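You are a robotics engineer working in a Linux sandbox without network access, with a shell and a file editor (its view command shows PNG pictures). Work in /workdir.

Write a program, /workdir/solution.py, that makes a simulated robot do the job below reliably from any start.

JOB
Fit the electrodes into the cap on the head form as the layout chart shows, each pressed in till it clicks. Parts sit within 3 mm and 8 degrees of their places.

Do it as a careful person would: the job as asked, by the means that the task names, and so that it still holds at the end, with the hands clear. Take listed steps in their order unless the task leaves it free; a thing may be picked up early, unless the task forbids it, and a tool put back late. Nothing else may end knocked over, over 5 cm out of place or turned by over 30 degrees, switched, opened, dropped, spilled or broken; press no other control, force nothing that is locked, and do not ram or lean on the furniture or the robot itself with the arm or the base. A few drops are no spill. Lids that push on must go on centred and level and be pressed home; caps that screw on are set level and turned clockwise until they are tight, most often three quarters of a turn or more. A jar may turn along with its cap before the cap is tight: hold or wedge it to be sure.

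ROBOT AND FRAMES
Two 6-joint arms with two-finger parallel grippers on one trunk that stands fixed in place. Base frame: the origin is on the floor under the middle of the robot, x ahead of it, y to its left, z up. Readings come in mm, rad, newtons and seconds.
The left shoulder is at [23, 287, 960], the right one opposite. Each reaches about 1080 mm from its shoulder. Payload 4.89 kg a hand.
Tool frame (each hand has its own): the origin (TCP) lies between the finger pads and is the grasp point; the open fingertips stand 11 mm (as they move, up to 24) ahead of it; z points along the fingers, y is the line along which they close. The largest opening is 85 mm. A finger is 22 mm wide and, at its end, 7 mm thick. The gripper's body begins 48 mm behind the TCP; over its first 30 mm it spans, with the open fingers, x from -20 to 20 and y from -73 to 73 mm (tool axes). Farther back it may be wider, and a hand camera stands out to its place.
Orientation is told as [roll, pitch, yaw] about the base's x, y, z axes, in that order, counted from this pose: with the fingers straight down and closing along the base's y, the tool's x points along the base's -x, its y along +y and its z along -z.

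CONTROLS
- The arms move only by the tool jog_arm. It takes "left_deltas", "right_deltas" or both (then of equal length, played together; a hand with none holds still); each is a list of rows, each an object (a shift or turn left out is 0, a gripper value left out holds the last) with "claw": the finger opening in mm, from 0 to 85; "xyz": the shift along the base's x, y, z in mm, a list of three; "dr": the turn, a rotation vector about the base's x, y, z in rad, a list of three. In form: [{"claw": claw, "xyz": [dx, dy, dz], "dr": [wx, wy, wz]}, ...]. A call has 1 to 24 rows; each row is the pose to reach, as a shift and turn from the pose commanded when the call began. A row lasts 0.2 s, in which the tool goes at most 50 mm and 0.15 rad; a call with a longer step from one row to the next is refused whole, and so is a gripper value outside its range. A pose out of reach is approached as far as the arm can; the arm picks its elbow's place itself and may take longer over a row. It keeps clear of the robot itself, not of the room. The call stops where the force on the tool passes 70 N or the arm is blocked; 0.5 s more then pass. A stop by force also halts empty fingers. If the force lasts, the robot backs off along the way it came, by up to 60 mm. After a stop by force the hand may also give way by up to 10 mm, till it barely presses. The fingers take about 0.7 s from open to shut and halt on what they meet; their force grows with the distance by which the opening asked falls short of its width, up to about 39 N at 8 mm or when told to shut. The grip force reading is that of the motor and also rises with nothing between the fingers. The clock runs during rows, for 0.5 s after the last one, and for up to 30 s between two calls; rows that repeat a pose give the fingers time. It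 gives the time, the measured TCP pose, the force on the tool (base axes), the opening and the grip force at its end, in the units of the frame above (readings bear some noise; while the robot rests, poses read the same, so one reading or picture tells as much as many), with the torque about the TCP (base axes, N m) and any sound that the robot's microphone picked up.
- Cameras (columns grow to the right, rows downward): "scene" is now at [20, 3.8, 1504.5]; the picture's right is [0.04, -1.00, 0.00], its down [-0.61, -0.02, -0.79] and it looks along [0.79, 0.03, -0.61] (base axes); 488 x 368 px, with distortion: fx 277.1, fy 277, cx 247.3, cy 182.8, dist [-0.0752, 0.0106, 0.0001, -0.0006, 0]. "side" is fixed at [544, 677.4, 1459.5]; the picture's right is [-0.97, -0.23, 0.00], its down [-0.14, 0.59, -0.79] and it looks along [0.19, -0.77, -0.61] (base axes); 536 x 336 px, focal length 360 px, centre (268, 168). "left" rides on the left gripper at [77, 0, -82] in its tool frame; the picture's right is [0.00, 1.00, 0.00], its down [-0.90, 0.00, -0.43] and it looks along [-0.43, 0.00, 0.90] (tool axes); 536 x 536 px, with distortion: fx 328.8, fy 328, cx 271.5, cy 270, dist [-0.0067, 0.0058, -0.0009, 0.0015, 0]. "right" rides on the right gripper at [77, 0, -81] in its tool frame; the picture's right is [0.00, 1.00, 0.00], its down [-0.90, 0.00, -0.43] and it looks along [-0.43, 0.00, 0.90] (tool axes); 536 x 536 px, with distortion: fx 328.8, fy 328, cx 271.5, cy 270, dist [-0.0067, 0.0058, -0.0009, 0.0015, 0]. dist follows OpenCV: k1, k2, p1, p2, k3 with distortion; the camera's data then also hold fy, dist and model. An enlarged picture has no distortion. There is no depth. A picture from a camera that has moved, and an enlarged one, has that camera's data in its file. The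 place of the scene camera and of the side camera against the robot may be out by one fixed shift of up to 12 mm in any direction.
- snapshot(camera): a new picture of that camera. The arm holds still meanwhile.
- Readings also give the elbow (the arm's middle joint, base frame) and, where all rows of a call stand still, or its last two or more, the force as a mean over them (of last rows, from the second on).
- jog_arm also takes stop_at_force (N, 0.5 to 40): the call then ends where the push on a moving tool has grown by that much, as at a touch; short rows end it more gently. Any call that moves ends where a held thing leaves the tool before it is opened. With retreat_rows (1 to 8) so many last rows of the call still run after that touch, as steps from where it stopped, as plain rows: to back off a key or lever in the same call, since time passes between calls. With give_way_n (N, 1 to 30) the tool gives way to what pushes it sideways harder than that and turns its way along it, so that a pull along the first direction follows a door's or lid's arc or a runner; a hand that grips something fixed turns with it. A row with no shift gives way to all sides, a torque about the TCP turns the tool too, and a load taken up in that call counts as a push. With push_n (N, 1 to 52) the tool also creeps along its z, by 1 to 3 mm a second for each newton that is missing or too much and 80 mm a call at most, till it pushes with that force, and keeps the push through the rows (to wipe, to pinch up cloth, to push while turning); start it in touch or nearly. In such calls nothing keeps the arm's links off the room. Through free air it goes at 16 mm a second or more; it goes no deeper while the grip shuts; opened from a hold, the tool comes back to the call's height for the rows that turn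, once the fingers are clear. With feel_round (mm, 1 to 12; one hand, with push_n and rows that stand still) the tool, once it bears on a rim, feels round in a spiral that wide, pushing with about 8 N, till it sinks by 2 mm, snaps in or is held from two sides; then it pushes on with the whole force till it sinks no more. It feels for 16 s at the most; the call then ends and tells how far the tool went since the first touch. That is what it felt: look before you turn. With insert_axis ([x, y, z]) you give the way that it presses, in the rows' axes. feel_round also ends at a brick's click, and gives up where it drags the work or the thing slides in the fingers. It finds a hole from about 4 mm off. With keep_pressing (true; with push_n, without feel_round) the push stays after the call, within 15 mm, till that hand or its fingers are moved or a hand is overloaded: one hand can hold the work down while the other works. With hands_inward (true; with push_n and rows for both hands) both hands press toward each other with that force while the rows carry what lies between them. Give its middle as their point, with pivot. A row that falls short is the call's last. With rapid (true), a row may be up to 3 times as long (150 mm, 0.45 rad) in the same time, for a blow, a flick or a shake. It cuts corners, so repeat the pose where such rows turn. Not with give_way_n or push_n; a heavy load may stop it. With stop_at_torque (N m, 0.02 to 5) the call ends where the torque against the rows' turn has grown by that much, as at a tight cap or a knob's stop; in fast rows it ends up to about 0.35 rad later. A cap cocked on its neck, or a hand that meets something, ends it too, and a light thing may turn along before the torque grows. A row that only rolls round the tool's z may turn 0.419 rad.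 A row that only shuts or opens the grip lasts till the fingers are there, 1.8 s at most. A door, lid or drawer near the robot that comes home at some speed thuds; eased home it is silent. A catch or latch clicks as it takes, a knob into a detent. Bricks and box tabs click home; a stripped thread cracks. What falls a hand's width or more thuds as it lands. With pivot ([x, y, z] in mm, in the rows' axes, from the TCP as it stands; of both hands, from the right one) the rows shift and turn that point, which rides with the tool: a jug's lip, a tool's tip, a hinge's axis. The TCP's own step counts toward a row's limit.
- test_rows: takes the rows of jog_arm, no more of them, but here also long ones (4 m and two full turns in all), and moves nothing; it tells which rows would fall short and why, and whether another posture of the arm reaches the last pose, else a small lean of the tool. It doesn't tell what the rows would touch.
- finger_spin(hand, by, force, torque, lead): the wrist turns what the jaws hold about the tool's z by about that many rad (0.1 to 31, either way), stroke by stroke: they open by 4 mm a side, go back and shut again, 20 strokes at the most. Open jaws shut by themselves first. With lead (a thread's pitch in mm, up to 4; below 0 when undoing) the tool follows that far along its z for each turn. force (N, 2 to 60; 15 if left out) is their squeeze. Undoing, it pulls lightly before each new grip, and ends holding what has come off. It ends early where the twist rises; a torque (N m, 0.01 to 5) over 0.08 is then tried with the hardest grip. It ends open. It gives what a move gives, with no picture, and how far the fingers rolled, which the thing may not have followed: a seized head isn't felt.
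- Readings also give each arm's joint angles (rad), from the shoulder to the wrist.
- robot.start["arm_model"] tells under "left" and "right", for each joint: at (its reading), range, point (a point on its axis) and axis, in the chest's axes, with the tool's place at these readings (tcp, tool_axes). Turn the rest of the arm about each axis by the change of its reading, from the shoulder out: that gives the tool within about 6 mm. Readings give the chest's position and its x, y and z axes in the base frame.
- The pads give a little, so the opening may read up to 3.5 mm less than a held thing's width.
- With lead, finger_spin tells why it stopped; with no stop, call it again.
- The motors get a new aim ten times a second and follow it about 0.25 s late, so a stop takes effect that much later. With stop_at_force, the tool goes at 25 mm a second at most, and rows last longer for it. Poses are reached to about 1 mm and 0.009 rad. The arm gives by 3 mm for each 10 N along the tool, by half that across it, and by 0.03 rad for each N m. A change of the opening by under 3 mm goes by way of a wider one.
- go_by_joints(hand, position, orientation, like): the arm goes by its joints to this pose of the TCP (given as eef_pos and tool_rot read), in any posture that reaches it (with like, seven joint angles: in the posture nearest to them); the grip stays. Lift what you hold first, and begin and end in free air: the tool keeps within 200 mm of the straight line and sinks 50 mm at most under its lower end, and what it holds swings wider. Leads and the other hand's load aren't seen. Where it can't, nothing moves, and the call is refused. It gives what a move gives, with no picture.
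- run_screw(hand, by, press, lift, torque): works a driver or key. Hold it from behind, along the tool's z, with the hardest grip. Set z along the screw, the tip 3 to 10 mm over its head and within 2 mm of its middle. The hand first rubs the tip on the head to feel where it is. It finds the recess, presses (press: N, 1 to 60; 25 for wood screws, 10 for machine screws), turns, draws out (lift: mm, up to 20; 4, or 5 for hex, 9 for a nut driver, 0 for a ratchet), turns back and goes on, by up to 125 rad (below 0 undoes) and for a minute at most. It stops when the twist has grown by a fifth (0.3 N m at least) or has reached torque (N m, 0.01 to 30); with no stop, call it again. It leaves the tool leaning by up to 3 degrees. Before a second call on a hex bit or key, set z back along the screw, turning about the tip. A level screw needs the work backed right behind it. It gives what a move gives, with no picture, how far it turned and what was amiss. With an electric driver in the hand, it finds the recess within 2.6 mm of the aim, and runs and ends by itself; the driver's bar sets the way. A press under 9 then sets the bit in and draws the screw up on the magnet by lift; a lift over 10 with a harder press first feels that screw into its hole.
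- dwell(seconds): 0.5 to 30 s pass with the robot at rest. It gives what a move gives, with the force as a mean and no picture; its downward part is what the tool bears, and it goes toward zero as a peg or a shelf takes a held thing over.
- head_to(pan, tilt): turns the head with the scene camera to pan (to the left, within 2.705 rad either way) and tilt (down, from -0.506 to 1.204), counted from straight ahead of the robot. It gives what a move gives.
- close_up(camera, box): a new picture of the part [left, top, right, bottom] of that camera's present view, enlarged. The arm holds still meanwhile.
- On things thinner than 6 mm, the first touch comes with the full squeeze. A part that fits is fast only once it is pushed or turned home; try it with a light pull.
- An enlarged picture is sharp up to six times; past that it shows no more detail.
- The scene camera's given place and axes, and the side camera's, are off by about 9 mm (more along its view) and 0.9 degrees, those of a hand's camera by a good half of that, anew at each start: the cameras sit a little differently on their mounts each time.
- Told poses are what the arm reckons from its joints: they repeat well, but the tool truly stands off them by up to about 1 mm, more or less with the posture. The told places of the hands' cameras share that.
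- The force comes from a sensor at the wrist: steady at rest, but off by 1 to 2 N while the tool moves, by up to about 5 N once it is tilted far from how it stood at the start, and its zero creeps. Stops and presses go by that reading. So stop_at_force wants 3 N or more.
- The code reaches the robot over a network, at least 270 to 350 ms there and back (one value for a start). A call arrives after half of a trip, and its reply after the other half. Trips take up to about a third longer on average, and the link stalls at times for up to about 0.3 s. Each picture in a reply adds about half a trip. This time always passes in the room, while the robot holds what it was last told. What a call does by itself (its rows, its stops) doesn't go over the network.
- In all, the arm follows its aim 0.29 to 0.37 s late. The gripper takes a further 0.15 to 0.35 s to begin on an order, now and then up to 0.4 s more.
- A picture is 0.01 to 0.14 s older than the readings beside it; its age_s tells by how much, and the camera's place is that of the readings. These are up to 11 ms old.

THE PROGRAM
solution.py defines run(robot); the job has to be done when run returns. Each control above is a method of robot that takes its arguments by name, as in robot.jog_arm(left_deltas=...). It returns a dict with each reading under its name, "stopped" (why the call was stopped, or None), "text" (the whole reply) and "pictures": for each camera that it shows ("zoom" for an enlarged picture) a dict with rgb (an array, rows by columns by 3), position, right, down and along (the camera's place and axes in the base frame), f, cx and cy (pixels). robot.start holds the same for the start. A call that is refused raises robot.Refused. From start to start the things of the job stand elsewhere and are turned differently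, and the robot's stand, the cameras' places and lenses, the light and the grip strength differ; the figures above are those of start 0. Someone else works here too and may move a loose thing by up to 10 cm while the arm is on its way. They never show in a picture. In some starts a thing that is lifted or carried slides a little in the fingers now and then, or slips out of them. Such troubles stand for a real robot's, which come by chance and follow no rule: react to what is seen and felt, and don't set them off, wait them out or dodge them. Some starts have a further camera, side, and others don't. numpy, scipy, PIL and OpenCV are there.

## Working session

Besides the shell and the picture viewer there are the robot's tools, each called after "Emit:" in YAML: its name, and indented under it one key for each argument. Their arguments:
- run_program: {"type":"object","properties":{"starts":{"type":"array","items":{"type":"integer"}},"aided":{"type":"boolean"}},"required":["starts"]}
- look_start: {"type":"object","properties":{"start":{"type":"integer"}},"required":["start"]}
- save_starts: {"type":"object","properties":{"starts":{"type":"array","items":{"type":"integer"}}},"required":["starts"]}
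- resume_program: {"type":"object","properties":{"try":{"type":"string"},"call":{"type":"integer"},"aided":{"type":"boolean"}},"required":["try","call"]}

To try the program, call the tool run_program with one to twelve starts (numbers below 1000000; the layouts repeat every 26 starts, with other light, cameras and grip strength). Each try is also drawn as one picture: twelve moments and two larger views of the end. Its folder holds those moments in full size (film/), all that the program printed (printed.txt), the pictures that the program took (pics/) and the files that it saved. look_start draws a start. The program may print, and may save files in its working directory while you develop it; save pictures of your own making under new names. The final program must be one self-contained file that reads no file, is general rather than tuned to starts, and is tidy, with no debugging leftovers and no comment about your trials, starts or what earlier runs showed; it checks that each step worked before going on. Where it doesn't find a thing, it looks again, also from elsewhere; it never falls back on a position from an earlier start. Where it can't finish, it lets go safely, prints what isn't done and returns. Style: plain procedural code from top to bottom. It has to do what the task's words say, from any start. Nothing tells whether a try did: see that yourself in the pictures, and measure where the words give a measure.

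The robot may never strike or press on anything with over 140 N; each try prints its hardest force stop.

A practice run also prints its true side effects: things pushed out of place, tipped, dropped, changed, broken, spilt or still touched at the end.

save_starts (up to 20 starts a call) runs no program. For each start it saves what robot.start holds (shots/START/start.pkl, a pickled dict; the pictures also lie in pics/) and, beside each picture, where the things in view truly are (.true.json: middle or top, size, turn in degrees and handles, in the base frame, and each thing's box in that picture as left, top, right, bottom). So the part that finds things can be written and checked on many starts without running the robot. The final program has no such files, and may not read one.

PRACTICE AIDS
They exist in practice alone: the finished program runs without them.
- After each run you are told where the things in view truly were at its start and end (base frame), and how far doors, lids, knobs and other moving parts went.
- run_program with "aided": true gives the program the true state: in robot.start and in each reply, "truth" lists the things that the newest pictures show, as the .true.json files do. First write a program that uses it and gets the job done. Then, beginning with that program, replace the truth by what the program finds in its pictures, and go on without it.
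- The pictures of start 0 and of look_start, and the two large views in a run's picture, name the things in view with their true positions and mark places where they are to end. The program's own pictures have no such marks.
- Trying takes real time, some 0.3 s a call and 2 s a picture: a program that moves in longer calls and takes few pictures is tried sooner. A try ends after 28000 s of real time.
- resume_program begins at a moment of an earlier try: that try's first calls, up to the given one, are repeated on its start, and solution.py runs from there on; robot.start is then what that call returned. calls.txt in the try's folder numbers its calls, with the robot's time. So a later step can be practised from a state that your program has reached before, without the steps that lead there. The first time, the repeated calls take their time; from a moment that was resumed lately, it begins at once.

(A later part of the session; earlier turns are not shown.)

```bash
cd /workdir && wc -l src/*.py && cat src/a_model.py
```

```text
  355 src/a_model.py
  598 src/b_see.py
  122 src/c_plan.py
   28 src/c_test1.py
  332 src/d_act.py
   32 src/dbg.py
 1467 total
"""Fit the coloured electrodes into the cap on the head form, as the layout chart shows.

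The head form and the chart are found with the scene camera. Each hand's camera is then
calibrated on the cap's holders, the chart is read and the table is searched. One by one the
electrodes are inspected, gripped, measured in the fingers and pressed in till they click.
One that lies, or that no hand can take straight to its holder, is first stood on a free spot.

Lengths are in mm, angles in rad and forces in N. A pose is (position, rotation matrix) in the
base frame. All that is known about the room is kept in one dict, `world`.
"""
import cv2
import numpy as np
from scipy.ndimage import distance_transform_edt, map_coordinates
from scipy.optimize import least_squares, minimize
from scipy.spatial.transform import Rotation

# ---------------------------------------------------------------- dimensions

AHEAD, LEFT, UP = np.eye(3)
SIDE = {"left": 1, "right": -1}
FINGERS_DOWN = np.diag([-1.0, 1.0, -1.0])
UPPER_ARM, FOREARM, WRIST_ASIDE, WRIST_LINK, TOOL_LENGTH = 425.0, 392.0, 134.0, 100.0, 242.0
MAX_STRETCH = 810.0
PAD_HALF_WIDTH, PAD_TIP, OPEN = 11.0, 23.8, 29.0
GIVE_ALONG, GIVE_ACROSS = 0.3, 0.15
CAMERA_PLACE = np.array([77.0, 0.0, -81.55])
CAMERA_AXES = Rotation.from_euler("YZ", [-0.4448, np.pi / 2]).as_matrix()

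# An electrode is told by the middle of its coloured body and its axis, from the pin to the top.
BODY_RADIUS, BODY_HALF, PIN_LENGTH = 8.5, 9.0, 9.0
BODY_PROFILE = ((9.0, 7.4), (7.8, 8.5), (-8.2, 8.5), (-9.0, 7.7))
DIRECTIONS = np.array([(np.cos(angle), np.sin(angle)) for angle in np.arange(32) * np.pi / 16])

# The head's frame: origin on the middle holder, x away from the face. Sites are (row, column).
NOMINAL_TABLE, HEAD_HEIGHT, RACK_HEIGHT = 720.0, 233.4, 15.0
CAP = (np.array([0.0, 0.0, -77.7]), np.array([93.5, 74.5, 66.0]))
FACE = (np.array([-6.0, 0.0, -120.0]), np.array([94.0, 76.0, 100.0]))
FOOT_PLATE = np.array([82.0, 77.0])
RIM_RADIUS, BORE_RADIUS, CHAMFER, HOLDER_LENGTH = 9.82, 5.15, 1.2, 12.0
QUARTER = {(0, 0): (0.0, 0.0, 0.0, 0.0, 0.0, 1.0),
           (1, 0): (38.5, 0.0, -5.3, 0.274, 0.0, 0.962),
           (2, 0): (72.2, 0.0, -20.9, 0.566, 0.0, 0.824),
           (0, 1): (0.0, 35.6, -7.0, 0.0, 0.386, 0.922),
           (1, 1): (37.4, 34.9, -12.2, 0.273, 0.387, 0.881),
           (0, 2): (0.0, 65.3, -26.8, 0.0, 0.728, 0.686),
           (1, 2): (34.2, 63.9, -31.8, 0.259, 0.724, 0.640)}
SITES = [(-2, 0)] + [(row, col) for row in (-1, 0, 1) for col in (2, 1, 0, -1, -2)] + [(2, 0)]
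NAMES = "Fz FC4 FC2 FCz FC1 FC3 C4 C2 Cz C1 C3 CP4 CP2 CPz CP1 CP3 Pz".split()
HOLDERS, NORMALS = np.hsplit(np.array(
    [np.multiply(QUARTER[abs(row), abs(col)], [np.sign(row), np.sign(col), 1] * 2)
     for row, col in SITES]), 2)

# The chart's frame: origin on its middle disc, x up the leaning board, z out of its face.
CHART_LEAN, CHART_HEIGHT = 0.51, 140.5
CHART_PITCH = np.array([49.8, 47.2])
CHART_LOW, CHART_HIGH = np.array([-159.0, -277.0]), np.array([141.0, 143.0])
DISCS = np.c_[SITES * CHART_PITCH, np.zeros(len(SITES))]

# Hue from, hue to, least and most saturation, in a picture balanced on the table's wood.
WOOD_TINT = np.array([1.26, 1.0, 0.70])
COLOURS = {"red": (-15, 11, 0.48, 1), "orange": (11, 26, 0.62, 1), "yellow": (33, 60, 0.59, 1),
           "green": (70, 165, 0.28, 1), "blue": (200, 245, 0.40, 1)}
WOOD = (22, 38, 0.27, 0.59)

# The table is mapped in square cells, from a corner at the robot's right.
MAP_CORNER, MAP_CELL, MAP_SHAPE = np.array([200.0, -900.0]), 2.0, (500, 900)


# ---------------------------------------------------------------- geometry

def norm(vectors):
    return np.linalg.norm(vectors, axis=-1)


def unit(vectors):
    return vectors / np.maximum(norm(vectors), 1e-9)[..., None]


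def turn(rotation_vectors):
    return Rotation.from_rotvec(rotation_vectors).as_matrix()


def turn_between(start, end):
    """The shortest turn that takes one direction to another."""
    normal = np.cross(start, end)
    return turn(unit(normal) * np.arctan2(norm(normal), (start * end).sum(-1))[..., None])


def to_base(pose, points):
    return pose[0] + points @ pose[1].T


def to_local(pose, points):
    return (points - pose[0]) @ pose[1]


def round_about(axis, count):
    """Evenly spread unit vectors at right angles to an axis."""
    first = unit(np.cross(axis, LEFT if abs(axis[1]) < 0.9 else AHEAD))
    angles = np.arange(count)[:, None] * 2 * np.pi / count
    return first * np.cos(angles) + np.cross(axis, first) * np.sin(angles)


def ellipsoid_distance(points, ellipsoid):
    scaled = (points - ellipsoid[0]) / ellipsoid[1]
    return norm(scaled) * (norm(scaled) - 1) / np.maximum(norm(scaled / ellipsoid[1]), 1e-9)


def box_distance(points, low, high):
    outside = np.maximum(np.subtract(low, points), np.subtract(points, high))
    return norm(np.maximum(outside, 0)) + np.minimum(outside.max(-1), 0)


# ---------------------------------------------------------------- the arm's reach and clearance
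# A posture is the arm's heading, its wrist's place out and up from the shoulder, and the
# tool's pitch, lean and spin. Straight lines between postures stay within reach.

def other_hand(hand):
    return "left" if hand == "right" else "right"


def shoulder(hand):
    return np.array([60.0, 420.0 * SIDE[hand], 960.0])


def to_postures(hand, positions, rotations):
    rotations = np.reshape(rotations, (-1, 3, 3))
    wrist = positions - TOOL_LENGTH * rotations[:, :, 2] - shoulder(hand)
    radius = np.maximum(norm(wrist[:, :2]), WRIST_ASIDE + 1)
    heading = np.arctan2(wrist[:, 1], wrist[:, 0]) + np.arcsin(SIDE[hand] * WRIST_ASIDE / radius)
    local = turn(-heading[:, None] * UP) @ rotations @ FINGERS_DOWN
    pitch = -np.arctan2(local[:, 0, 2], local[:, 2, 2])
    lean = -np.arcsin(np.clip(local[:, 1, 2], -1, 1))
    spin = np.arctan2(local[:, 1, 0], local[:, 1, 1])
    out = np.sqrt(radius ** 2 - WRIST_ASIDE ** 2) - WRIST_LINK * np.cos(pitch)
    return np.c_[heading, out, wrist[:, 2] - WRIST_LINK * np.sin(pitch), pitch, lean, spin]


def from_postures(hand, postures):
    """The tool's positions and rotations, and points along the forearm and wrist."""
    heading, out, up, pitch, lean, spin = postures.T[:, :, None]
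    outward = np.cos(heading) * AHEAD + np.sin(heading) * LEFT
    inward = SIDE[hand] * np.cross(outward, UP)
    first = shoulder(hand) + out * outward + up * UP
    second = first + WRIST_ASIDE * inward
    third = second + WRIST_LINK * (np.cos(pitch) * outward + np.sin(pitch) * UP)
    stretch = np.hypot(out, up)
    cosine = (FOREARM ** 2 + stretch ** 2 - UPPER_ARM ** 2) / (2 * FOREARM * stretch)
    slope = np.arctan2(up, out) - np.arccos(np.clip(cosine, -1, 1))
    to_elbow = -np.cos(slope) * outward - np.sin(slope) * UP
    rotations = (turn(heading * UP) @ turn(-pitch * LEFT) @ turn(lean * AHEAD)
                 @ turn(spin * UP) @ FINGERS_DOWN)
    links = [first + to_elbow * length for length in range(45, 330, 55)]
    links += [first + inward * length for length in (-18, 30, 80)]
    links += [second + (third - second) * part for part in (-0.15, 0.25, 0.65)]
    links += [third + rotations[:, :, 2] * length for length in (-18, 15)]
    return third + TOOL_LENGTH * rotations[:, :, 2], rotations, np.stack(links, 1)


def strain(postures):
    """A cost for coming near the arm's limits; infinite beyond them."""
    heading, out, up, pitch, lean, spin = postures.T
    stretch = np.hypot(out, up)
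    allowed = ((stretch < MAX_STRETCH) & (out > 200) & (abs(heading) < 1.5) & (pitch > -0.95)
               & (pitch < 1.25) & (abs(lean) < 1.15) & (abs(spin) < 2.85))
    cost = np.maximum(stretch - 770, 0) / 40 + 0.3 * (pitch ** 2 + lean ** 2) + 0.04 * spin ** 2
    return np.where(allowed, cost, np.inf)


def tool_spheres(opening):
    """Spheres (x, y, z, radius) in the tool's frame round the gripper and its camera."""
    tip = PAD_TIP - 13 * (opening / 85) ** 2.3
    finger = [(x, 3.5, z, 4.5) for x in (-7.5, 0, 7.5) for z in (-3.5, -10, -18)]
    finger += [(-3, 8, -14, 7), (3, 8, -14, 7), (0, 9, -25, 11), (0, 12, -36, 14),
               (-9, 8, -46, 13), (9, 8, -46, 13), (0, 22, -52, 16)]
    spheres = [(x, side * (opening / 2 + y), tip + z, radius)
               for side in (-1, 1) for x, y, z, radius in finger]
    spheres += [(0, y, z, 25) for y in (-50, 50) for z in (-65, -92)]
    spheres += [(0, 0, -85, 44), (0, 0, -120, 48), (0, 0, -160, 50), (0, 0, -200, 54),
                (-30, 0, -112, 28), (82, 0, -93, 36), (52, 0, -115, 32)]
    return np.array(spheres, float)


def body_spheres(hand, postures, opening, held=None):
    positions, rotations, links = from_postures(hand, postures)
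    spheres = tool_spheres(opening)
    if held is not None:
        spheres = np.vstack([spheres, np.r_[held["centre"] - 5 * held["axis"], 15]])
    centres = positions[:, None] + spheres[:, :3] @ rotations.transpose(0, 2, 1)
    return np.concatenate([centres, links], 1), np.r_[spheres[:, 3], [50] * links.shape[1]]


def map_cells(points):
    cells = np.rint((points[..., :2] - MAP_CORNER) / MAP_CELL).astype(int)
    return tuple(np.clip(cells[..., i], 0, MAP_SHAPE[i] - 1) for i in (0, 1))


def head_distance(world, points):
    """The distance from the head form with its nose and foot plate, without the holders."""
    local = to_local(world["head"], points)
    return np.min([ellipsoid_distance(local, CAP), ellipsoid_distance(local, FACE),
                   norm(local - [-96, 0, -135]) - 22,
                   box_distance(local, [*-FOOT_PLATE, -240], [*FOOT_PLATE, -226])], 0)


def chart_distance(world, points):
    """The distance from the chart, the boards in line with it and the wall behind."""
    if world["chart"] is None:
        return np.full(points.shape[:-1], np.inf)
    local = to_local(world["chart"], points)
    board = box_distance(local, [-400, CHART_LOW[1], -400], [CHART_HIGH[0], CHART_HIGH[1] + 500, 0])
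    return np.minimum(board, 170 - (points - world["chart"][0]) @ world["head"][1][:, 0])


def holder_balls(world, ignore_site=None):
    """Spheres (centre, radius) round the holders and the electrodes fitted in them."""
    return [(to_base(world["head"], HOLDERS[site] + lift * NORMALS[site]), 11.5)
            for site in range(len(SITES)) if site != ignore_site
            for lift in ([-7, 9] if site in world["fitted"] else [-7])]


def parked(world, hand):
    """The posture in which an arm waits: up and to its own side, clear of the head form."""
    bearing = 0 if world["head"] is None else np.arctan2(world["head"][0][1], world["head"][0][0])
    heading = SIDE[hand] * np.clip(0.45 + 1.6 * SIDE[hand] * bearing, 0.45, 1.0)
    return np.array([heading, 250, 480, 0, 0, -heading])


def clearance(world, hand, postures, opening, held=None, ignore_site=None, ignore_place=None):
    """For each posture: the arm's least distance from any thing, and from the table top."""
    centres, radii = body_spheres(hand, postures, opening, held)
    height = centres[..., 2] - world["table"]
    distance = np.hypot(world["room"][map_cells(centres)], np.maximum(height - RACK_HEIGHT, 0))
    idle = body_spheres(other_hand(hand), parked(world, other_hand(hand))[None], OPEN)
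    balls = [(centre, radius + 70) for centre, radius in zip(idle[0][0], idle[1]) if radius > 30]
    balls += [(one["centre"], 13) for one in world["loose"]
              if ignore_place is None or norm(one["centre"] - ignore_place) > 15]
    if world["head"] is not None:
        distance = np.min([distance, head_distance(world, centres),
                           chart_distance(world, centres) - 6], 0)
        balls += holder_balls(world, ignore_site)
    for centre, radius in balls:
        distance = np.minimum(distance, norm(centres - centre) - radius)
    return (distance - radii).min(1), (height - radii).min(1)


def sample_path(corners, step):
    """Postures along straight lines between corners, no part moving much over a step."""
    path = [corners[:1]]
    for start, end in zip(corners, corners[1:]):
        count = int(norm((end - start) * [800, 1, 1, 300, 300, 150]) / step) + 1
        path.append(np.linspace(start, end, count + 1)[1:])
    return np.vstack(path)


def plan_path(world, hand, goal):
    """The shortest clear path to a posture: straight, or by raised and drawn-in corners."""
    start = to_postures(hand, *world["pose"][hand])[0]

    def raised(posture, lift, draw):
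        up = min(posture[2] + lift, 560)
        out = min(posture[1] - draw, np.sqrt((MAX_STRETCH - 10) ** 2 - up ** 2))
        return np.r_[posture[0], max(out, 220), up, posture[3:]]

    def length(corners):
        return norm(np.diff(from_postures(hand, sample_path(corners, 60))[0], axis=0)).sum()

    routes = [[]]
    for lift in (0, 50, 110, 190, 290):
        for draw in (0, 70, 160):
            first, last = raised(start, lift, draw), raised(goal, lift, draw)
            top = max(start[2], goal[2]) + lift
            routes += [[first], [last], [first, last], [raised((start + goal) / 2, lift, draw)],
                       [raised(start, top - start[2], draw), raised(goal, top - goal[2], draw)]]
    for corners in sorted((np.array([start, *route, goal]) for route in routes), key=length):
        path = sample_path(corners, 14)
        gaps = np.minimum(*clearance(world, hand, path, world["opening"][hand], world["held"][hand]))
        steps = np.arange(len(path))
        needed = np.minimum(gaps[0] - 2 + steps, gaps[-1] - 2 + steps[::-1])
        if (gaps > np.minimum(needed, 20)).all():
            return path
    return None


# ---------------------------------------------------------------- moving

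def read_pose(reading, hand):
    turned = Rotation.from_euler("xyz", reading[f"{hand}_tool_rot"]).as_matrix()
    return np.array(reading[f"{hand}_eef_pos"], float), turned @ FINGERS_DOWN


def follow(world, hand, poses, opening=None, **options):
    """Take the tool through poses, a row each. False if it was stopped or fell short."""
    for first in range(0, len(poses), 20):
        chunk = poses[first:first + 20]
        position, rotation = world["pose"][hand]
        rows = [{"xyz": (place - position).tolist(),
                 "dr": Rotation.from_matrix(turned @ rotation.T).as_rotvec().tolist()}
                for place, turned in chunk]
        if opening is not None:
            rows[0]["claw"] = world["opening"][hand] = float(opening)
        reading = world["robot"].jog_arm(**{f"{hand}_deltas": rows}, **options)
        world["reading"] = reading
        world["sounds"] += str(reading.get("heard") or "").replace(",", " ").split()
        if reading["stopped"] or "out of reach" in reading["text"]:
            world["pose"][hand] = read_pose(reading, hand)
            return False
        world["pose"][hand] = chunk[-1]
    return True


def move_straight(world, hand, position, rotation, step=25.0, rest=1, **options):
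    start, turned = world["pose"][hand]
    swing = Rotation.from_matrix(rotation @ turned.T).as_rotvec()
    count = int(max(norm(position - start) / step, norm(swing) / 0.1)) + 1
    poses = [(start + (position - start) * part, turn(swing * part) @ turned)
             for part in np.arange(1, count + 1) / count]
    return follow(world, hand, poses + poses[-1:] * rest, **options)


def shift(world, hand, offset, **options):
    position, rotation = world["pose"][hand]
    return move_straight(world, hand, position + offset, rotation, **options)


def set_fingers(world, hand, opening):
    follow(world, hand, [world["pose"][hand]] * 3, opening)
    world["opening"][hand] = max(opening, world["reading"][f"{hand}_grip_width"])


def travel(world, hand, goal):
    """Go through free air to a posture. False if there is no way or the move was stopped."""
    path = plan_path(world, hand, goal)
    if path is None:
        return False
    positions, rotations, _ = from_postures(hand, path)
    swings = Rotation.from_matrix(rotations[1:] @ rotations[:-1].transpose(0, 2, 1)).magnitude()
    rows = np.r_[0, np.cumsum(np.maximum(norm(np.diff(positions, axis=0)) / 38, swings / 0.125))]
    times = np.linspace(0, rows[-1], int(rows[-1]) + 2)[1:]
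    postures = np.array([np.interp(times, rows, column) for column in path.T]).T
    poses = list(zip(*from_postures(hand, postures)[:2]))
    return follow(world, hand, poses + poses[-1:])


def park(world, hand):
    goal = parked(world, hand)
    if norm(world["pose"][hand][0] - from_postures(hand, goal[None])[0][0]) < 10:
        return True
    return travel(world, hand, goal)


def take_turn(world, hand):
    """Get the other hand out of this hand's way."""
    world["active"] = hand
    return park(world, other_hand(hand))
```

```bash
cd /workdir && cat src/b_see.py
```

```text
# ---------------------------------------------------------------- pictures
# A view is a picture without distortion, with its camera's pose, focal length and centre.

def project(view, points):
    local = to_local(view["pose"], points)
    return view["centre"] + view["f"] * local[..., :2] / np.maximum(local[..., 2:], 1.0)


def pixel_rays(view, pixels):
    flat = (pixels - view["centre"]) / view["f"]
    return unit(np.concatenate([flat, np.ones_like(flat[..., :1])], -1) @ view["pose"][1].T)


def at_height(view, pixels, height):
    rays, origin = pixel_rays(view, pixels), view["pose"][0]
    return origin + rays * (height - origin[2:]) / np.minimum(rays[..., 2:], -1e-3)


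def pixels_per_mm(view, point):
    return view["f"] / max(to_local(view["pose"], point)[2], 1.0)


def sample(image, pixels, outside=0.0):
    return map_coordinates(image.astype(np.float32), [pixels[..., 1], pixels[..., 0]],
                           order=1, cval=outside)


def colour_masks(image):
    hue, saturation, value = cv2.split(cv2.cvtColor(cv2.GaussianBlur(image, (0, 0), 0.7),
                                                    cv2.COLOR_RGB2HSV))
    hue = (hue + 60) % 360 - 60
    vivid = saturation * value > 0.05
    return {name: vivid & (hue > low) & (hue <= high) & (saturation > least) & (saturation <= most)
            for name, (low, high, least, most) in {**COLOURS, "wood": WOOD}.items()}


def mounted(told, mount):
    return to_base(told, mount[:3]), told[1] @ turn(mount[3:])


def hand_camera(world, hand):
    """The pose that a hand's camera has now."""
    tool = world["pose"][hand]
    return mounted((to_base(tool, CAMERA_PLACE), tool[1] @ CAMERA_AXES), world["mount"][hand])


def make_view(world, camera, picture):
    image = picture["rgb"].astype(np.float32) / 255
    if picture.get("dist") is not None:
        lens = np.array([[picture["f"], 0, picture["cx"]], [0, picture["f"], picture["cy"]], [0, 0, 1]])
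        real = lens.copy()
        real[1, 1] = picture.get("fy", picture["f"])
        image = cv2.undistort(image, real, np.array(picture["dist"], float), None, lens)
    axes = np.array([picture["right"], picture["down"], picture["along"]], float).T
    told = np.array(picture["position"], float), Rotation.from_matrix(axes).as_matrix()
    return {"camera": camera, "image": image * world["gain"][camera], "told": told,
            "pose": mounted(told, world["mount"][camera]), "f": picture["f"],
            "centre": np.array([picture["cx"], picture["cy"]], float)}


def table_points(world, reach, step):
    """A grid on the table top round the head form."""
    steps = np.arange(-reach, reach + 1, step)
    points = to_base(world["head"], np.stack(np.meshgrid(steps, steps, [-HEAD_HEIGHT]), -1).reshape(-1, 3))
    return points[(norm(points[:, :2] - world["head"][0][:2]) <= reach)
                  & (head_distance(world, points + 12 * UP) > 8) & (chart_distance(world, points) > 0)]


def balance(world, view):
    """Set a camera's colour gains so that the wood round the head form has its usual tint."""
    pixels = project(view, table_points(world, 300, 10))
    colours = np.stack([sample(view["image"][..., channel], pixels) for channel in range(3)], -1)
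    hue, saturation, value = cv2.cvtColor(colours[None], cv2.COLOR_RGB2HSV)[0].T
    wood = (hue > 8) & (hue < 60) & (saturation > 0.15) & (value > 0.25) & (value < 0.97)
    if wood.sum() > 60:
        wood &= saturation > 0.75 * np.percentile(saturation[wood], 75)
        tint = np.median(colours[wood] / colours[wood][:, 1:2], 0)
        gain = (WOOD_TINT / tint).astype(np.float32)
        world["gain"][view["camera"]] = world["gain"][view["camera"]] * gain
        view["image"] = view["image"] * gain


def look(world, camera, target=None, radius=None):
    """Take a picture; with a target, an enlarged one of the given radius round it."""
    if target is None:
        view = make_view(world, camera, world["robot"].snapshot(camera=camera)["pictures"][camera])
        if world["head"] is not None:
            balance(world, view)
        world["wide"][camera] = view
    else:
        wide = dict(world["wide"][camera])
        if camera in SIDE:
            wide["pose"] = hand_camera(world, camera)
        size = np.array(wide["image"].shape[1::-1])
        half = np.clip(radius * pixels_per_mm(wide, target), size[1] / 12, size[1] / 2) * size / size[1]
        middle = np.clip(project(wide, target), half, size - half)
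        box = [int(round(edge)) for edge in np.r_[middle - half, middle + half]]
        picture = world["robot"].close_up(camera=camera, box=box)["pictures"]["zoom"]
        view = make_view(world, camera, picture)
    if camera in SIDE:
        rotation = view["told"][1] @ CAMERA_AXES.T
        world["pose"][camera] = view["told"][0] - rotation @ CAMERA_PLACE, rotation
    view["grey"] = view["image"].mean(2)
    view["masks"] = colour_masks(view["image"])
    return view


def blobs(view):
    """The coloured patches in a view, as (colour, middle pixel, area in pixels)."""
    found = []
    for colour in COLOURS:
        mask = cv2.morphologyEx(view["masks"][colour].astype(np.uint8), cv2.MORPH_OPEN, np.ones((3, 3)))
        _, _, stats, middles = cv2.connectedComponentsWithStats(mask)
        found += [(colour, middle, area) for middle, area in zip(middles[1:], stats[1:, 4])]
    return found


def find_edges(image, pixels, normals, reach):
    """Where the image falls most steeply along each normal, and by how much."""
    steps = np.arange(-reach - 1, reach + 1.01, 0.25)
    profile = sample(image, pixels[:, None] + normals[:, None] * steps[:, None], np.nan)
    fall, steps = np.nan_to_num(profile[:, :-8] - profile[:, 8:]), steps[4:-4]
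    peak, height = fall.argmax(1), fall.max(1)
    weight = np.maximum(fall - 0.6 * height[:, None], 0) * (abs(steps - steps[peak, None]) < 2)
    offset = weight @ steps / np.maximum(weight.sum(1), 1e-9)
    inside = (peak > 0) & (peak < len(steps) - 1)
    return pixels + normals * offset[:, None], height * inside


def sight_margin(world, eyes, targets, balls=()):
    """By how much straight lines pass the head form, the chart and any further spheres."""
    eyes, targets = np.atleast_2d(eyes, targets)
    points = targets + (eyes - targets) * np.linspace(0.0, 1.0, 40)[:, None, None]
    margin = np.minimum(head_distance(world, points), chart_distance(world, points)).min(0)
    for centre, radius in holder_balls(world) + list(balls):
        margin = np.minimum(margin, norm(np.cross(centre - eyes, unit(targets - eyes))) - radius - 3)
    return margin


def viewpoints(world, hand, target, distances, max_slant):
    """Reachable, clear postures whose camera looks down at a target; with costs and camera places."""
    slants = [slant for slant in (0.2, 0.4, 0.6, 0.8, 1.0) if slant <= max_slant]
    sights = np.vstack([-UP] + [np.sin(slant) * round_about(UP, 12) - np.cos(slant) * UP
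                                for slant in slants])
    eyes, rotations = [], []
    for ray in (unit(np.array([-0.15, 0, 1])), unit(np.array([-0.45, 0, 1]))):
        for spin in np.arange(-4, 4) * np.pi / 4:
            level = turn(spin * UP) @ FINGERS_DOWN
            for distance in distances:
                eyes.append(target - distance * sights)
                rotations.append(turn_between(level @ ray, sights) @ level)
    eyes, rotations = np.vstack(eyes), np.vstack(rotations)
    postures = to_postures(hand, eyes - rotations @ CAMERA_PLACE, rotations)
    usable = np.isfinite(strain(postures))
    if usable.any():
        usable[usable] = np.minimum(*clearance(world, hand, postures[usable], OPEN)) > 25
    return postures[usable], strain(postures[usable]), eyes[usable]


def go_and_see(world, hand, targets, distances, facing=UP):
    """Bring a hand's camera squarely before some points; not to where it has looked in vain."""
    middle = np.atleast_2d(targets).mean(0)
    if not take_turn(world, hand):
        return False
    postures, costs, eyes = viewpoints(world, hand, middle, distances, 1.0)
    if not len(postures):
        return False
    spin = to_postures(hand, *world["pose"][hand])[0, 5]
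    costs += 8 * np.arccos(np.clip(unit(eyes - middle) @ facing, -1, 1)) + norm(eyes - middle) / 100
    costs += 0.3 * abs(postures[:, 5] - spin)
    margin = np.min([sight_margin(world, eyes, target) for target in np.atleast_2d(targets)], 0)
    costs += 2 * np.clip(10 - margin, 0, 20)
    for eye in world["vain"]:
        costs += 4 * (unit(eyes - middle) @ unit(eye - middle) > 0.98)
    return any(travel(world, hand, postures[index]) for index in np.argsort(costs)[:3])


def hands_for(point):
    """Both hands, the one that is nearer to a point first."""
    return sorted(SIDE, key=lambda hand: norm(point - shoulder(hand)))


# ---------------------------------------------------------------- the head form

def level_pose(position, yaw):
    return np.array(position, float), turn(yaw * UP)


def yaw_of(pose):
    return np.arctan2(pose[1][1, 0], pose[1][0, 0])


def match_head(view, head, reach):
    """Draw the head form at a pose, and find the shift at which the drawing fits the picture."""
    ring = round_about(UP, 16)
    ball = np.vstack([ring * np.cos(angle) + UP * np.sin(angle) for angle in np.linspace(-1.4, 1.4, 11)])
    shapes = [(FACE[0] + ball * FACE[1] * 0.92, 0.6), (CAP[0] + ball[80:] * CAP[1], 0.15)]
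    eye = to_local(head, view["pose"][0])
    for site in np.argsort(-norm(HOLDERS - eye)):
        top, normal = HOLDERS[site], NORMALS[site]
        ring, facing = round_about(normal, 16), unit(eye - top) @ normal
        rim = top + RIM_RADIUS * ring
        if facing > -0.3:
            shapes.append((np.vstack([rim, rim - HOLDER_LENGTH * normal]), 0.5))
        if facing > 0:
            shapes += [(rim, 0.75), (top - CHAMFER * normal + BORE_RADIUS * ring, 0.2)]
    shapes = [(project(view, to_base(head, points)), shade) for points, shade in shapes]
    pixels = np.vstack([outline for outline, _ in shapes])
    size = np.array(view["grey"].shape[::-1])
    low = np.maximum(np.floor(pixels.min(0)), 0).astype(int)
    high = np.minimum(np.ceil(pixels.max(0)), size).astype(int)
    if (high - low).min() < 0.6 * np.ptp(pixels, axis=0).min():
        return -1.0, np.zeros(2)
    drawing = np.zeros((high - low)[::-1] * 2, np.float32)
    for outline, shade in shapes:
        corners = np.rint(((outline - low) * 2 + 0.5) * 16).astype(np.int32)
        cv2.fillConvexPoly(drawing, cv2.convexHull(corners), shade, cv2.LINE_8, 4)
    mask = cv2.resize(np.float32(drawing > 0), None, fx=0.5, fy=0.5, interpolation=cv2.INTER_AREA) > 0.9
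    drawing = cv2.resize(np.where(drawing > 0, drawing, np.float32(0.45)), None, fx=0.5, fy=0.5,
                         interpolation=cv2.INTER_AREA)
    scale = pixels_per_mm(view, head[0])
    pad = int(reach * scale) + 1
    window = np.pad(view["grey"], pad, mode="edge")[low[1]:high[1] + 2 * pad, low[0]:high[0] + 2 * pad]
    window, drawing = (cv2.GaussianBlur(image, (0, 0), max(1.2 * scale, 0.7))
                       - cv2.GaussianBlur(image, (0, 0), 12 * scale) for image in (window, drawing))
    window += np.random.default_rng(0).normal(0, 0.01, window.shape).astype(np.float32)
    scores = cv2.matchTemplate(window, drawing, cv2.TM_CCOEFF_NORMED, mask=np.float32(mask))
    _, score, _, best = cv2.minMaxLoc(np.nan_to_num(scores, posinf=-1, neginf=-1))
    return score, np.array(best, float) - pad


def search_head(view, guesses, reach):
    """Match each guessed pose, and give the (score, pose) that result, the best first."""
    results = []
    for head in guesses:
        score, offset = match_head(view, head, reach)
        results.append((score, (at_height(view, project(view, head[0]) + offset, head[0][2]), head[1])))
    return sorted(results, key=lambda result: -result[0])


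def fit_holders(view, head, sites, reaches, may_turn=True):
    """Fit the head's pose to the edges of the holders' rims and bores; with the share that fits."""
    eye = to_local(head, view["pose"][0])
    points, outward, signs = [], [], []
    for site in sites:
        top, normal = HOLDERS[site], NORMALS[site]
        if unit(eye - top) @ normal > 0.45:
            ring = round_about(normal, 32)
            far = ring[ring @ unit(eye - top) < 0.05]
            points += [top + RIM_RADIUS * far, top - CHAMFER * normal + BORE_RADIUS * ring]
            outward += [np.cross(normal, far), np.cross(normal, ring)]
            signs += [1] * len(far) + [-1] * len(ring)
    if not points:
        return head, 0.0
    points, tangents = np.vstack(points), np.vstack(outward) * np.array(signs)[:, None]
    grey, scale = cv2.GaussianBlur(view["grey"], (0, 0), 0.8), pixels_per_mm(view, head[0])

    def moved(change):
        return head[0] + change[:3], turn(change[3:] / 60 * may_turn) @ head[1]

    def misfit(change):
        return ((project(view, to_base(moved(change), points[good])) - edges[good]) * normals[good]).sum(1)

    change = np.zeros(6)
    for reach in reaches:
        pixels = project(view, to_base(moved(change), points))
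        along = unit(project(view, to_base(moved(change), points + 0.1 * tangents)) - pixels)
        normals = np.c_[-along[:, 1], along[:, 0]]
        edges, strength = find_edges(grey, pixels, normals, max(reach * scale, 2.0))
        good = strength > 0.25 * np.percentile(strength, 80)
        if good.sum() < 20:
            return head, 0.0
        change = least_squares(lambda x: np.r_[misfit(x), 0.1 * x], change, loss="cauchy", f_scale=0.5).x
    shown = sample(np.ones_like(grey), pixels) > 0
    return moved(change), (abs(misfit(change)) < max(0.2 * scale, 0.5)).sum() / max(shown.sum(), 1)


def find_head(world):
    """Find the head form with the scene camera, turning it to either side if need be."""
    height = NOMINAL_TABLE + HEAD_HEIGHT
    for aim in (None, (0.0, 0.7), (0.6, 0.7), (-0.6, 0.7)):
        if aim:
            world["robot"].head_to(pan=aim[0], tilt=aim[1])
        guesses = [level_pose((x, y, height), np.arctan2(y, x) + yaw) for x in range(500, 1200, 160)
                   for y in range(-560, 561, 160) for yaw in (-0.9, -0.45, 0, 0.45, 0.9)]
        matches, tried = search_head(look(world, "scene"), guesses, 90), []
        for _, (place, _) in matches:
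            if len(tried) == 4 or any(norm(place - other) < 120 for other in tried):
                continue
            tried.append(place)
            view = look(world, "scene", place - 70 * UP, 160)
            facing = np.arctan2(place[1], place[0])
            guesses = [level_pose(place, facing + yaw) for yaw in np.arange(-1.4, 1.41, 0.07)]
            score, head = search_head(view, guesses, 60)[0]
            note("scene head", score, head[0], yaw_of(head))
            if score > 0.4:
                world["head"] = head
                return True
    return False


def calibrate(world, hand):
    """Look at the cap from several sides, and solve for the camera's mount and the head's pose."""
< truncated lines 306-320 >
... travel(world, hand, postures[index]):
            continue
        if not seen:
            look(world, hand)
        view = look(world, hand, world["head"][0] - 15 * UP, 100 if seen else 140)
        head = world["head"]
        for reach, yaws in ((60, np.arange(-0.2, 0.21, 0.05)), (25, [-0.03, 0, 0.03]))[bool(seen):]:
            score, head = search_head(view, [level_pose(head[0], yaw_of(head) + yaw) for yaw in yaws], reach)[0]
        head, share = fit_holders(view, head, range(len(SITES)), (3, 2, 1.5, 1, 0.6))
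        note("calib", hand, score, share, head[0], yaw_of(head))
        if share < 0.5:
            continue
        if not seen and not world["head_for"]:
            world["chart"] = world["chart"][0] + (head[0] - world["head"][0]) * [1, 1, 0], world["chart"][1]
            world["head"] = level_pose(head[0], yaw_of(head))
        novelty = np.minimum(novelty, difference) if seen else difference
        seen.append((view["told"], to_local(view["pose"], to_base(head, HOLDERS))))
        if len(seen) == 6:
            break
    if len(seen) < 4:
        return False

    def misfit(values):
        holders = to_base(level_pose(values[6:9], values[9]), HOLDERS)
        errors = [to_base(mounted(told, values[:6]), points) - holders for told, points in seen]
        return np.r_[np.ravel(errors), values[:6] * [0.1, 0.1, 0.1, 30, 30, 30]]

    result = least_squares(misfit, np.r_[np.zeros(6), world["head"][0], yaw_of(world["head"])], x_scale="jac")
    note("mount", hand, result.x[:3], result.x[3:6] * 100, result.x[6:], np.sqrt(np.mean(result.fun ** 2)))
    if np.sqrt(np.mean(result.fun ** 2)) > 1.0:
        return False
    world["mount"][hand] = result.x[:6]
    world["head"] = world["head_for"][hand] = level_pose(result.x[6:9], result.x[9])
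    world["table"] = result.x[8] - HEAD_HEIGHT
    return True


# ---------------------------------------------------------------- the chart

def chart_axes(yaws):
    return turn(np.multiply.outer(yaws, UP)) @ turn((CHART_LEAN - np.pi / 2) * LEFT)


def find_chart(world, view):
    """The chart's pose that puts its discs on coloured patches and the gaps between them on paper."""
    coloured = np.any([view["masks"][colour] for colour in COLOURS], 0)
    coloured = cv2.morphologyEx(coloured.astype(np.uint8), cv2.MORPH_CLOSE, np.ones((3, 3)))
    spots = (DISCS[:, None] + 14 * round_about(UP, 6)).reshape(-1, 3)
    gaps = np.array([(row, col, 0) for row in np.arange(-2.5, 3) for col in np.arange(-2.5, 3)])
    gaps = gaps * np.r_[CHART_PITCH, 0]
    not_paper = coloured | view["masks"]["wood"]
    axes = chart_axes(yaw_of(world["head"]) + np.arange(-0.9, 0.91, 0.05))
    patches = [pixel for _, pixel, area in blobs(view) if area > 0.15 * (40 * view["f"] / 1300) ** 2]
    best = (0.0, None)
    for pixel in patches:
        for disc in DISCS:
            anchor = at_height(view, pixel, world["table"] + CHART_HEIGHT + disc[0] * np.cos(CHART_LEAN))
            if norm(anchor - world["head"][0]) < 650:
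                origins = anchor - axes @ disc
                on, off = (project(view, origins[:, None] + points @ axes.transpose(0, 2, 1))
                           for points in (spots, gaps))
                scores = sample(coloured, on).sum(1) / 6 - sample(not_paper, off).sum(1)
                if scores.max() > best[0]:
                    best = scores.max(), (origins[scores.argmax()], axes[scores.argmax()])
    return best


def refine_chart(view, chart):
    """Shift and turn the chart on the table till its discs cover the coloured patches best."""
    coloured = np.float32(np.any([view["masks"][colour] for colour in COLOURS], 0))
    coloured = cv2.GaussianBlur(coloured, (0, 0), 1.5 * pixels_per_mm(view, chart[0]))
    inside, outside = ((DISCS[:, None] + radius * round_about(UP, 16)).reshape(-1, 3) for radius in (17, 23))

    def moved(change):
        return chart[0] + np.r_[change[:2], 0], turn(change[2] / 100 * UP) @ chart[1]

    def mismatch(change):
        on, off = (sample(coloured, project(view, to_base(moved(change), ring))) for ring in (inside, outside))
        return off.sum() - on.sum()

    simplex = np.vstack([np.zeros(3), 6 * np.eye(3)])
    return moved(minimize(mismatch, simplex[0], method="Nelder-Mead",
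                          options={"initial_simplex": simplex, "xatol": 0.2, "fatol": 0.05}).x)


def read_discs(world, view):
    """Note the colour of each disc that shows plainly; None for a white one, which stays empty."""
    chart = world["chart"]
    paper = np.percentile(sample(view["grey"], project(view, to_base(chart, DISCS + [0, 23.5, 0]))), 75)
    in_sight = sight_margin(world, view["pose"][0], to_base(chart, DISCS + 20 * UP)) > 12
    for site in np.flatnonzero(in_sight):
        rim = project(view, to_base(chart, DISCS[site] + 16 * round_about(UP, 24)))
        letters = project(view, to_base(chart, DISCS[site] + np.mgrid[-6:7, -10:11, 0:1].reshape(3, -1).T))
        shares = {colour: sample(view["masks"][colour], rim).mean() for colour in COLOURS}
        colour = max(shares, key=shares.get)
        ground = np.percentile(sample(view["grey"], rim), 30)
        ink = np.percentile(sample(view["grey"], letters), 8)
        if shares[colour] > 0.6:
            world["layout"][site] = colour
        elif sum(shares.values()) < 0.1 and ground > 0.7 * paper and 0 < ink < 0.7 * ground:
            world["layout"][site] = None


def place_chart(world):
    """Find roughly where the chart stands, so that the arms can keep clear of it."""
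    for aim in (None, (0.3, 0.6), (-0.3, 0.6), (0.8, 0.6)):
        if aim:
            world["robot"].head_to(pan=aim[0], tilt=aim[1])
        score, chart = find_chart(world, look(world, "scene"))
        guess = chart[0] if score > 3 else to_base(world["head"], np.array([250.0, 100.0, -90.0]))
        view = look(world, "scene", guess, 220 if score > 3 else 400)
        score, chart = find_chart(world, view)
        if score > 4:
            world["chart"] = refine_chart(view, chart)
            note("chart", score, world["chart"][0], to_local(world["head"], world["chart"][0]))
            return True
    return False


def read_chart(world, hands):
    """Read every disc of the chart with a hand's camera, from several sides if need be."""
    for hand in ([hand for hand in hands_for(world["chart"][0]) if hand in hands] * 5)[:5]:
        unread = [site for site in range(len(SITES)) if site not in world["layout"]]
        discs = to_base(world["chart"], DISCS[unread] + 20 * UP)
        if go_and_see(world, hand, discs, (330, 420, 520), world["chart"][1][:, 2]):
            wide = look(world, hand)
            view = look(world, hand, world["chart"][0], 190)
            score, chart = find_chart(world, view)
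            if score > 4:
                world["chart"] = refine_chart(view, chart)
                read_discs(world, view)
                scan_table(world, wide)
                note("chart", score, world["chart"][0], to_local(world["head"], world["chart"][0]), len(world["layout"]))
            if len(world["layout"]) == len(SITES):
                return True
            world["vain"].append(view["pose"][0])
    return False


# ---------------------------------------------------------------- the table and the electrodes

def open_pixels(world, view):
    """Where a hand's camera sees past the head form, the chart and its own fingers to the table."""
    hand, (rows, columns) = view["camera"], view["grey"].shape
    grid = np.stack(np.meshgrid(np.linspace(0, columns, 2 * 60 + 1)[1::2],
                                np.linspace(0, rows, 2 * 60 + 1)[1::2]), -1).reshape(-1, 2)
    points = at_height(view, grid - 0.5, world["table"] + 18)
    fingers = [(to_base(world["pose"][hand], sphere[:3]), sphere[3])
               for sphere in tool_spheres(world["opening"][hand]) if sphere[2] > -70]
    margin = sight_margin(world, view["pose"][0], points, fingers)
    margin = np.minimum(margin, 650 - norm(points - view["pose"][0]))
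    return cv2.resize(np.float32(np.clip(margin, -20, 20)).reshape(60, 60), (columns, rows)) > 1


def map_table(world, view, clear):
    """Mark as free each cell through which bare wood is seen, at the height of the racks."""
    wood = cv2.morphologyEx(np.uint8(view["masks"]["wood"] & clear), cv2.MORPH_OPEN, np.ones((3, 3)))
    _, labels, stats, middles = cv2.connectedComponentsWithStats(1 - wood)
    ranges = to_local(view["pose"], at_height(view, middles, world["table"]))[:, 2]
    small = stats[:, 4] * (ranges / view["f"]) ** 2 < 900
    small &= ~np.isin(np.arange(len(small)), np.r_[labels[[0, -1]].ravel(), labels[:, [0, -1]].ravel()])
    cells = np.moveaxis(np.indices(MAP_SHAPE), 0, -1) * MAP_CELL + MAP_CORNER
    cells = np.dstack([cells, np.full(MAP_SHAPE, world["table"] + RACK_HEIGHT)])
    world["free"] |= sample((wood > 0) | small[labels], project(view, cells)) > 0.99
    world["free"] |= (abs(to_local(world["head"], cells)[..., :2]) < FOOT_PLATE + 14).all(-1)
    world["room"] = np.maximum(distance_transform_edt(world["free"]) - 0.5, 0) * MAP_CELL


def scan_table(world, view):
    """Bring the map and the list of loose electrodes up to date with a hand camera's view."""
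    clear = open_pixels(world, view)
    map_table(world, view, clear)
    depth = distance_transform_edt(np.pad(clear, 1))[1:-1, 1:-1]

    def plainly_seen(point, margin):
        return sample(depth, project(view, point[None]))[0] > margin * pixels_per_mm(view, point)

    seen = []
    for colour, pixel, area in blobs(view):
        centre = at_height(view, pixel, world["table"] + 17)
        size = area / pixels_per_mm(view, centre) ** 2
        nearby = map_cells(centre + np.vstack([radius * round_about(UP, 12) for radius in (25, 60)]))
        if 90 < size < 900 and plainly_seen(centre, 2) and world["free"][nearby].mean() > 0.2:
            seen.append({"colour": colour, "centre": centre, "axis": UP})
    world["loose"] = seen + [one for one in world["loose"] if not plainly_seen(one["centre"], 12)
                             and all(norm(one["centre"] - new["centre"]) > 18 for new in seen)]
    world["unseen"] = [point for point in world["unseen"] if not plainly_seen(point + 17 * UP, 12)]


def search_table(world, hands):
    """Look at the part of the table that is nearest to the head form and not yet seen."""
    points = np.array(world["unseen"])
    nearest = points[norm(points - world["head"][0]).argmin()]
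    target = points[norm(points - nearest) < 160].mean(0) / 2 + nearest / 2 + 17 * UP
    for hand in hands_for(target):
        if hand in hands and go_and_see(world, hand, [target, nearest + 17 * UP], (340, 420)):
            scan_table(world, look(world, hand))
            break
    world["unseen"] = [point for point in world["unseen"] if norm(point - nearest) > 30]
    note("search", to_local(world["head"], target)[:2], len(world["unseen"]), "".join(sorted(one["colour"][0] for one in world["loose"])))


def outline_of(view, colour, near):
    """The extent, in each of the outline directions, of the coloured patch nearest to a point."""
    scale = pixels_per_mm(view, near)
    mask = cv2.morphologyEx(np.uint8(view["masks"][colour]), cv2.MORPH_OPEN, np.ones((3, 3)))
    _, labels, stats, middles = cv2.connectedComponentsWithStats(mask)
    distances = np.where(stats[:, 4] > 60 * scale ** 2, norm(middles - project(view, near)) / scale, np.inf)
    distances[0] = np.inf
    if distances.min() > 18:
        return None
    pixels = np.argwhere(labels == distances.argmin())[:, ::-1]
    return (pixels @ DIRECTIONS.T).max(0) + 0.3


def outline_errors(view, outline, centre, axis):
    """How far, in mm, an electrode at some pose would reach past an outline in each direction."""
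    ring = round_about(axis, 40)
    points = np.vstack([centre + along * axis + radius * ring for along, radius in BODY_PROFILE])
    return ((project(view, points) @ DIRECTIONS.T).max(0) - outline) / pixels_per_mm(view, centre)


def pin_evidence(view, centre, axis):
    """How much the picture varies across the place where a lying electrode's pin would be."""
    across = unit(np.cross(axis, centre - view["pose"][0]))
    points = (centre - np.linspace(14.5, 17, 4)[:, None, None] * axis
              + np.linspace(-7, 7, 29)[:, None] * across)
    profile = np.stack([sample(view["image"][..., channel], project(view, points)).mean(0)
                        for channel in range(3)], -1)
    return norm(profile[2:] - profile[:-2]).sum() / max(profile.mean(), 0.01)


def measure_resting(world, view, one):
    """The pose of an electrode that stands, lies or is upside down, on the table or on a rack."""
    outline = outline_of(view, one["colour"], one["centre"])
    if outline is None:
        return None
    middle = 2 * outline @ DIRECTIONS / len(DIRECTIONS)
    rests = [(BODY_HALF + PIN_LENGTH, UP), (BODY_HALF, -UP)]
    rests += [(BODY_RADIUS, axis) for axis in round_about(UP, 6)[:3]]
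    fits = []
    for ground in (0, RACK_HEIGHT):
        for height, axis in rests:
            start = at_height(view, middle, world["table"] + ground + height)

            def pose(change):
                return start + np.r_[change[:2], 0], turn(change[2] / 10 * UP) @ axis

            result = least_squares(lambda change: np.r_[outline_errors(view, outline, *pose(change)), change / 100],
                                   np.zeros(3), loss="soft_l1", f_scale=0.1, max_nfev=30)
            supported = not ground or world["room"][map_cells(start)] < 14
            fits.append((np.minimum(abs(result.fun[:-3]), 1).mean() + 0.5 * (not supported), *pose(result.x)))
    error, centre, axis = min(fits, key=lambda fit: fit[0])
    note("rest", one["colour"], np.array([fit[0] for fit in fits]), centre, axis)
    if abs(axis[2]) < 0.5:
        note("pin", pin_evidence(view, centre, axis), pin_evidence(view, centre, -axis))
        axis = max((axis, -axis), key=lambda way: pin_evidence(view, centre, way))
    return {"colour": one["colour"], "centre": centre, "axis": axis} if error < 0.35 else None


def measure_held(world, hand, view):
    """The pose in the tool's frame of the electrode between the fingers; None if it can't be seen."""
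    held, tool = world["held"][hand], world["pose"][hand]
    outline = outline_of(view, held["colour"], to_base(tool, held["centre"]))
    if outline is None:
        return None
    ends = abs(DIRECTIONS[:, 1]) > 0.6

    def pose(change):
        return held["centre"] + change[:3], turn(change[3] / 20 * LEFT) @ held["axis"]

    def errors(change):
        centre, axis = pose(change)
        return outline_errors(view, outline, to_base(tool, centre), tool[1] @ axis)[ends]

    result = least_squares(lambda change: np.r_[errors(change), 0.1 * change], np.zeros(4), loss="soft_l1", f_scale=0.1)
    note("held", result.x, abs(errors(result.x)).mean(), abs(errors(np.zeros(4))).mean())
    centre, axis = pose(result.x)
    return {**held, "centre": centre, "axis": axis}
```

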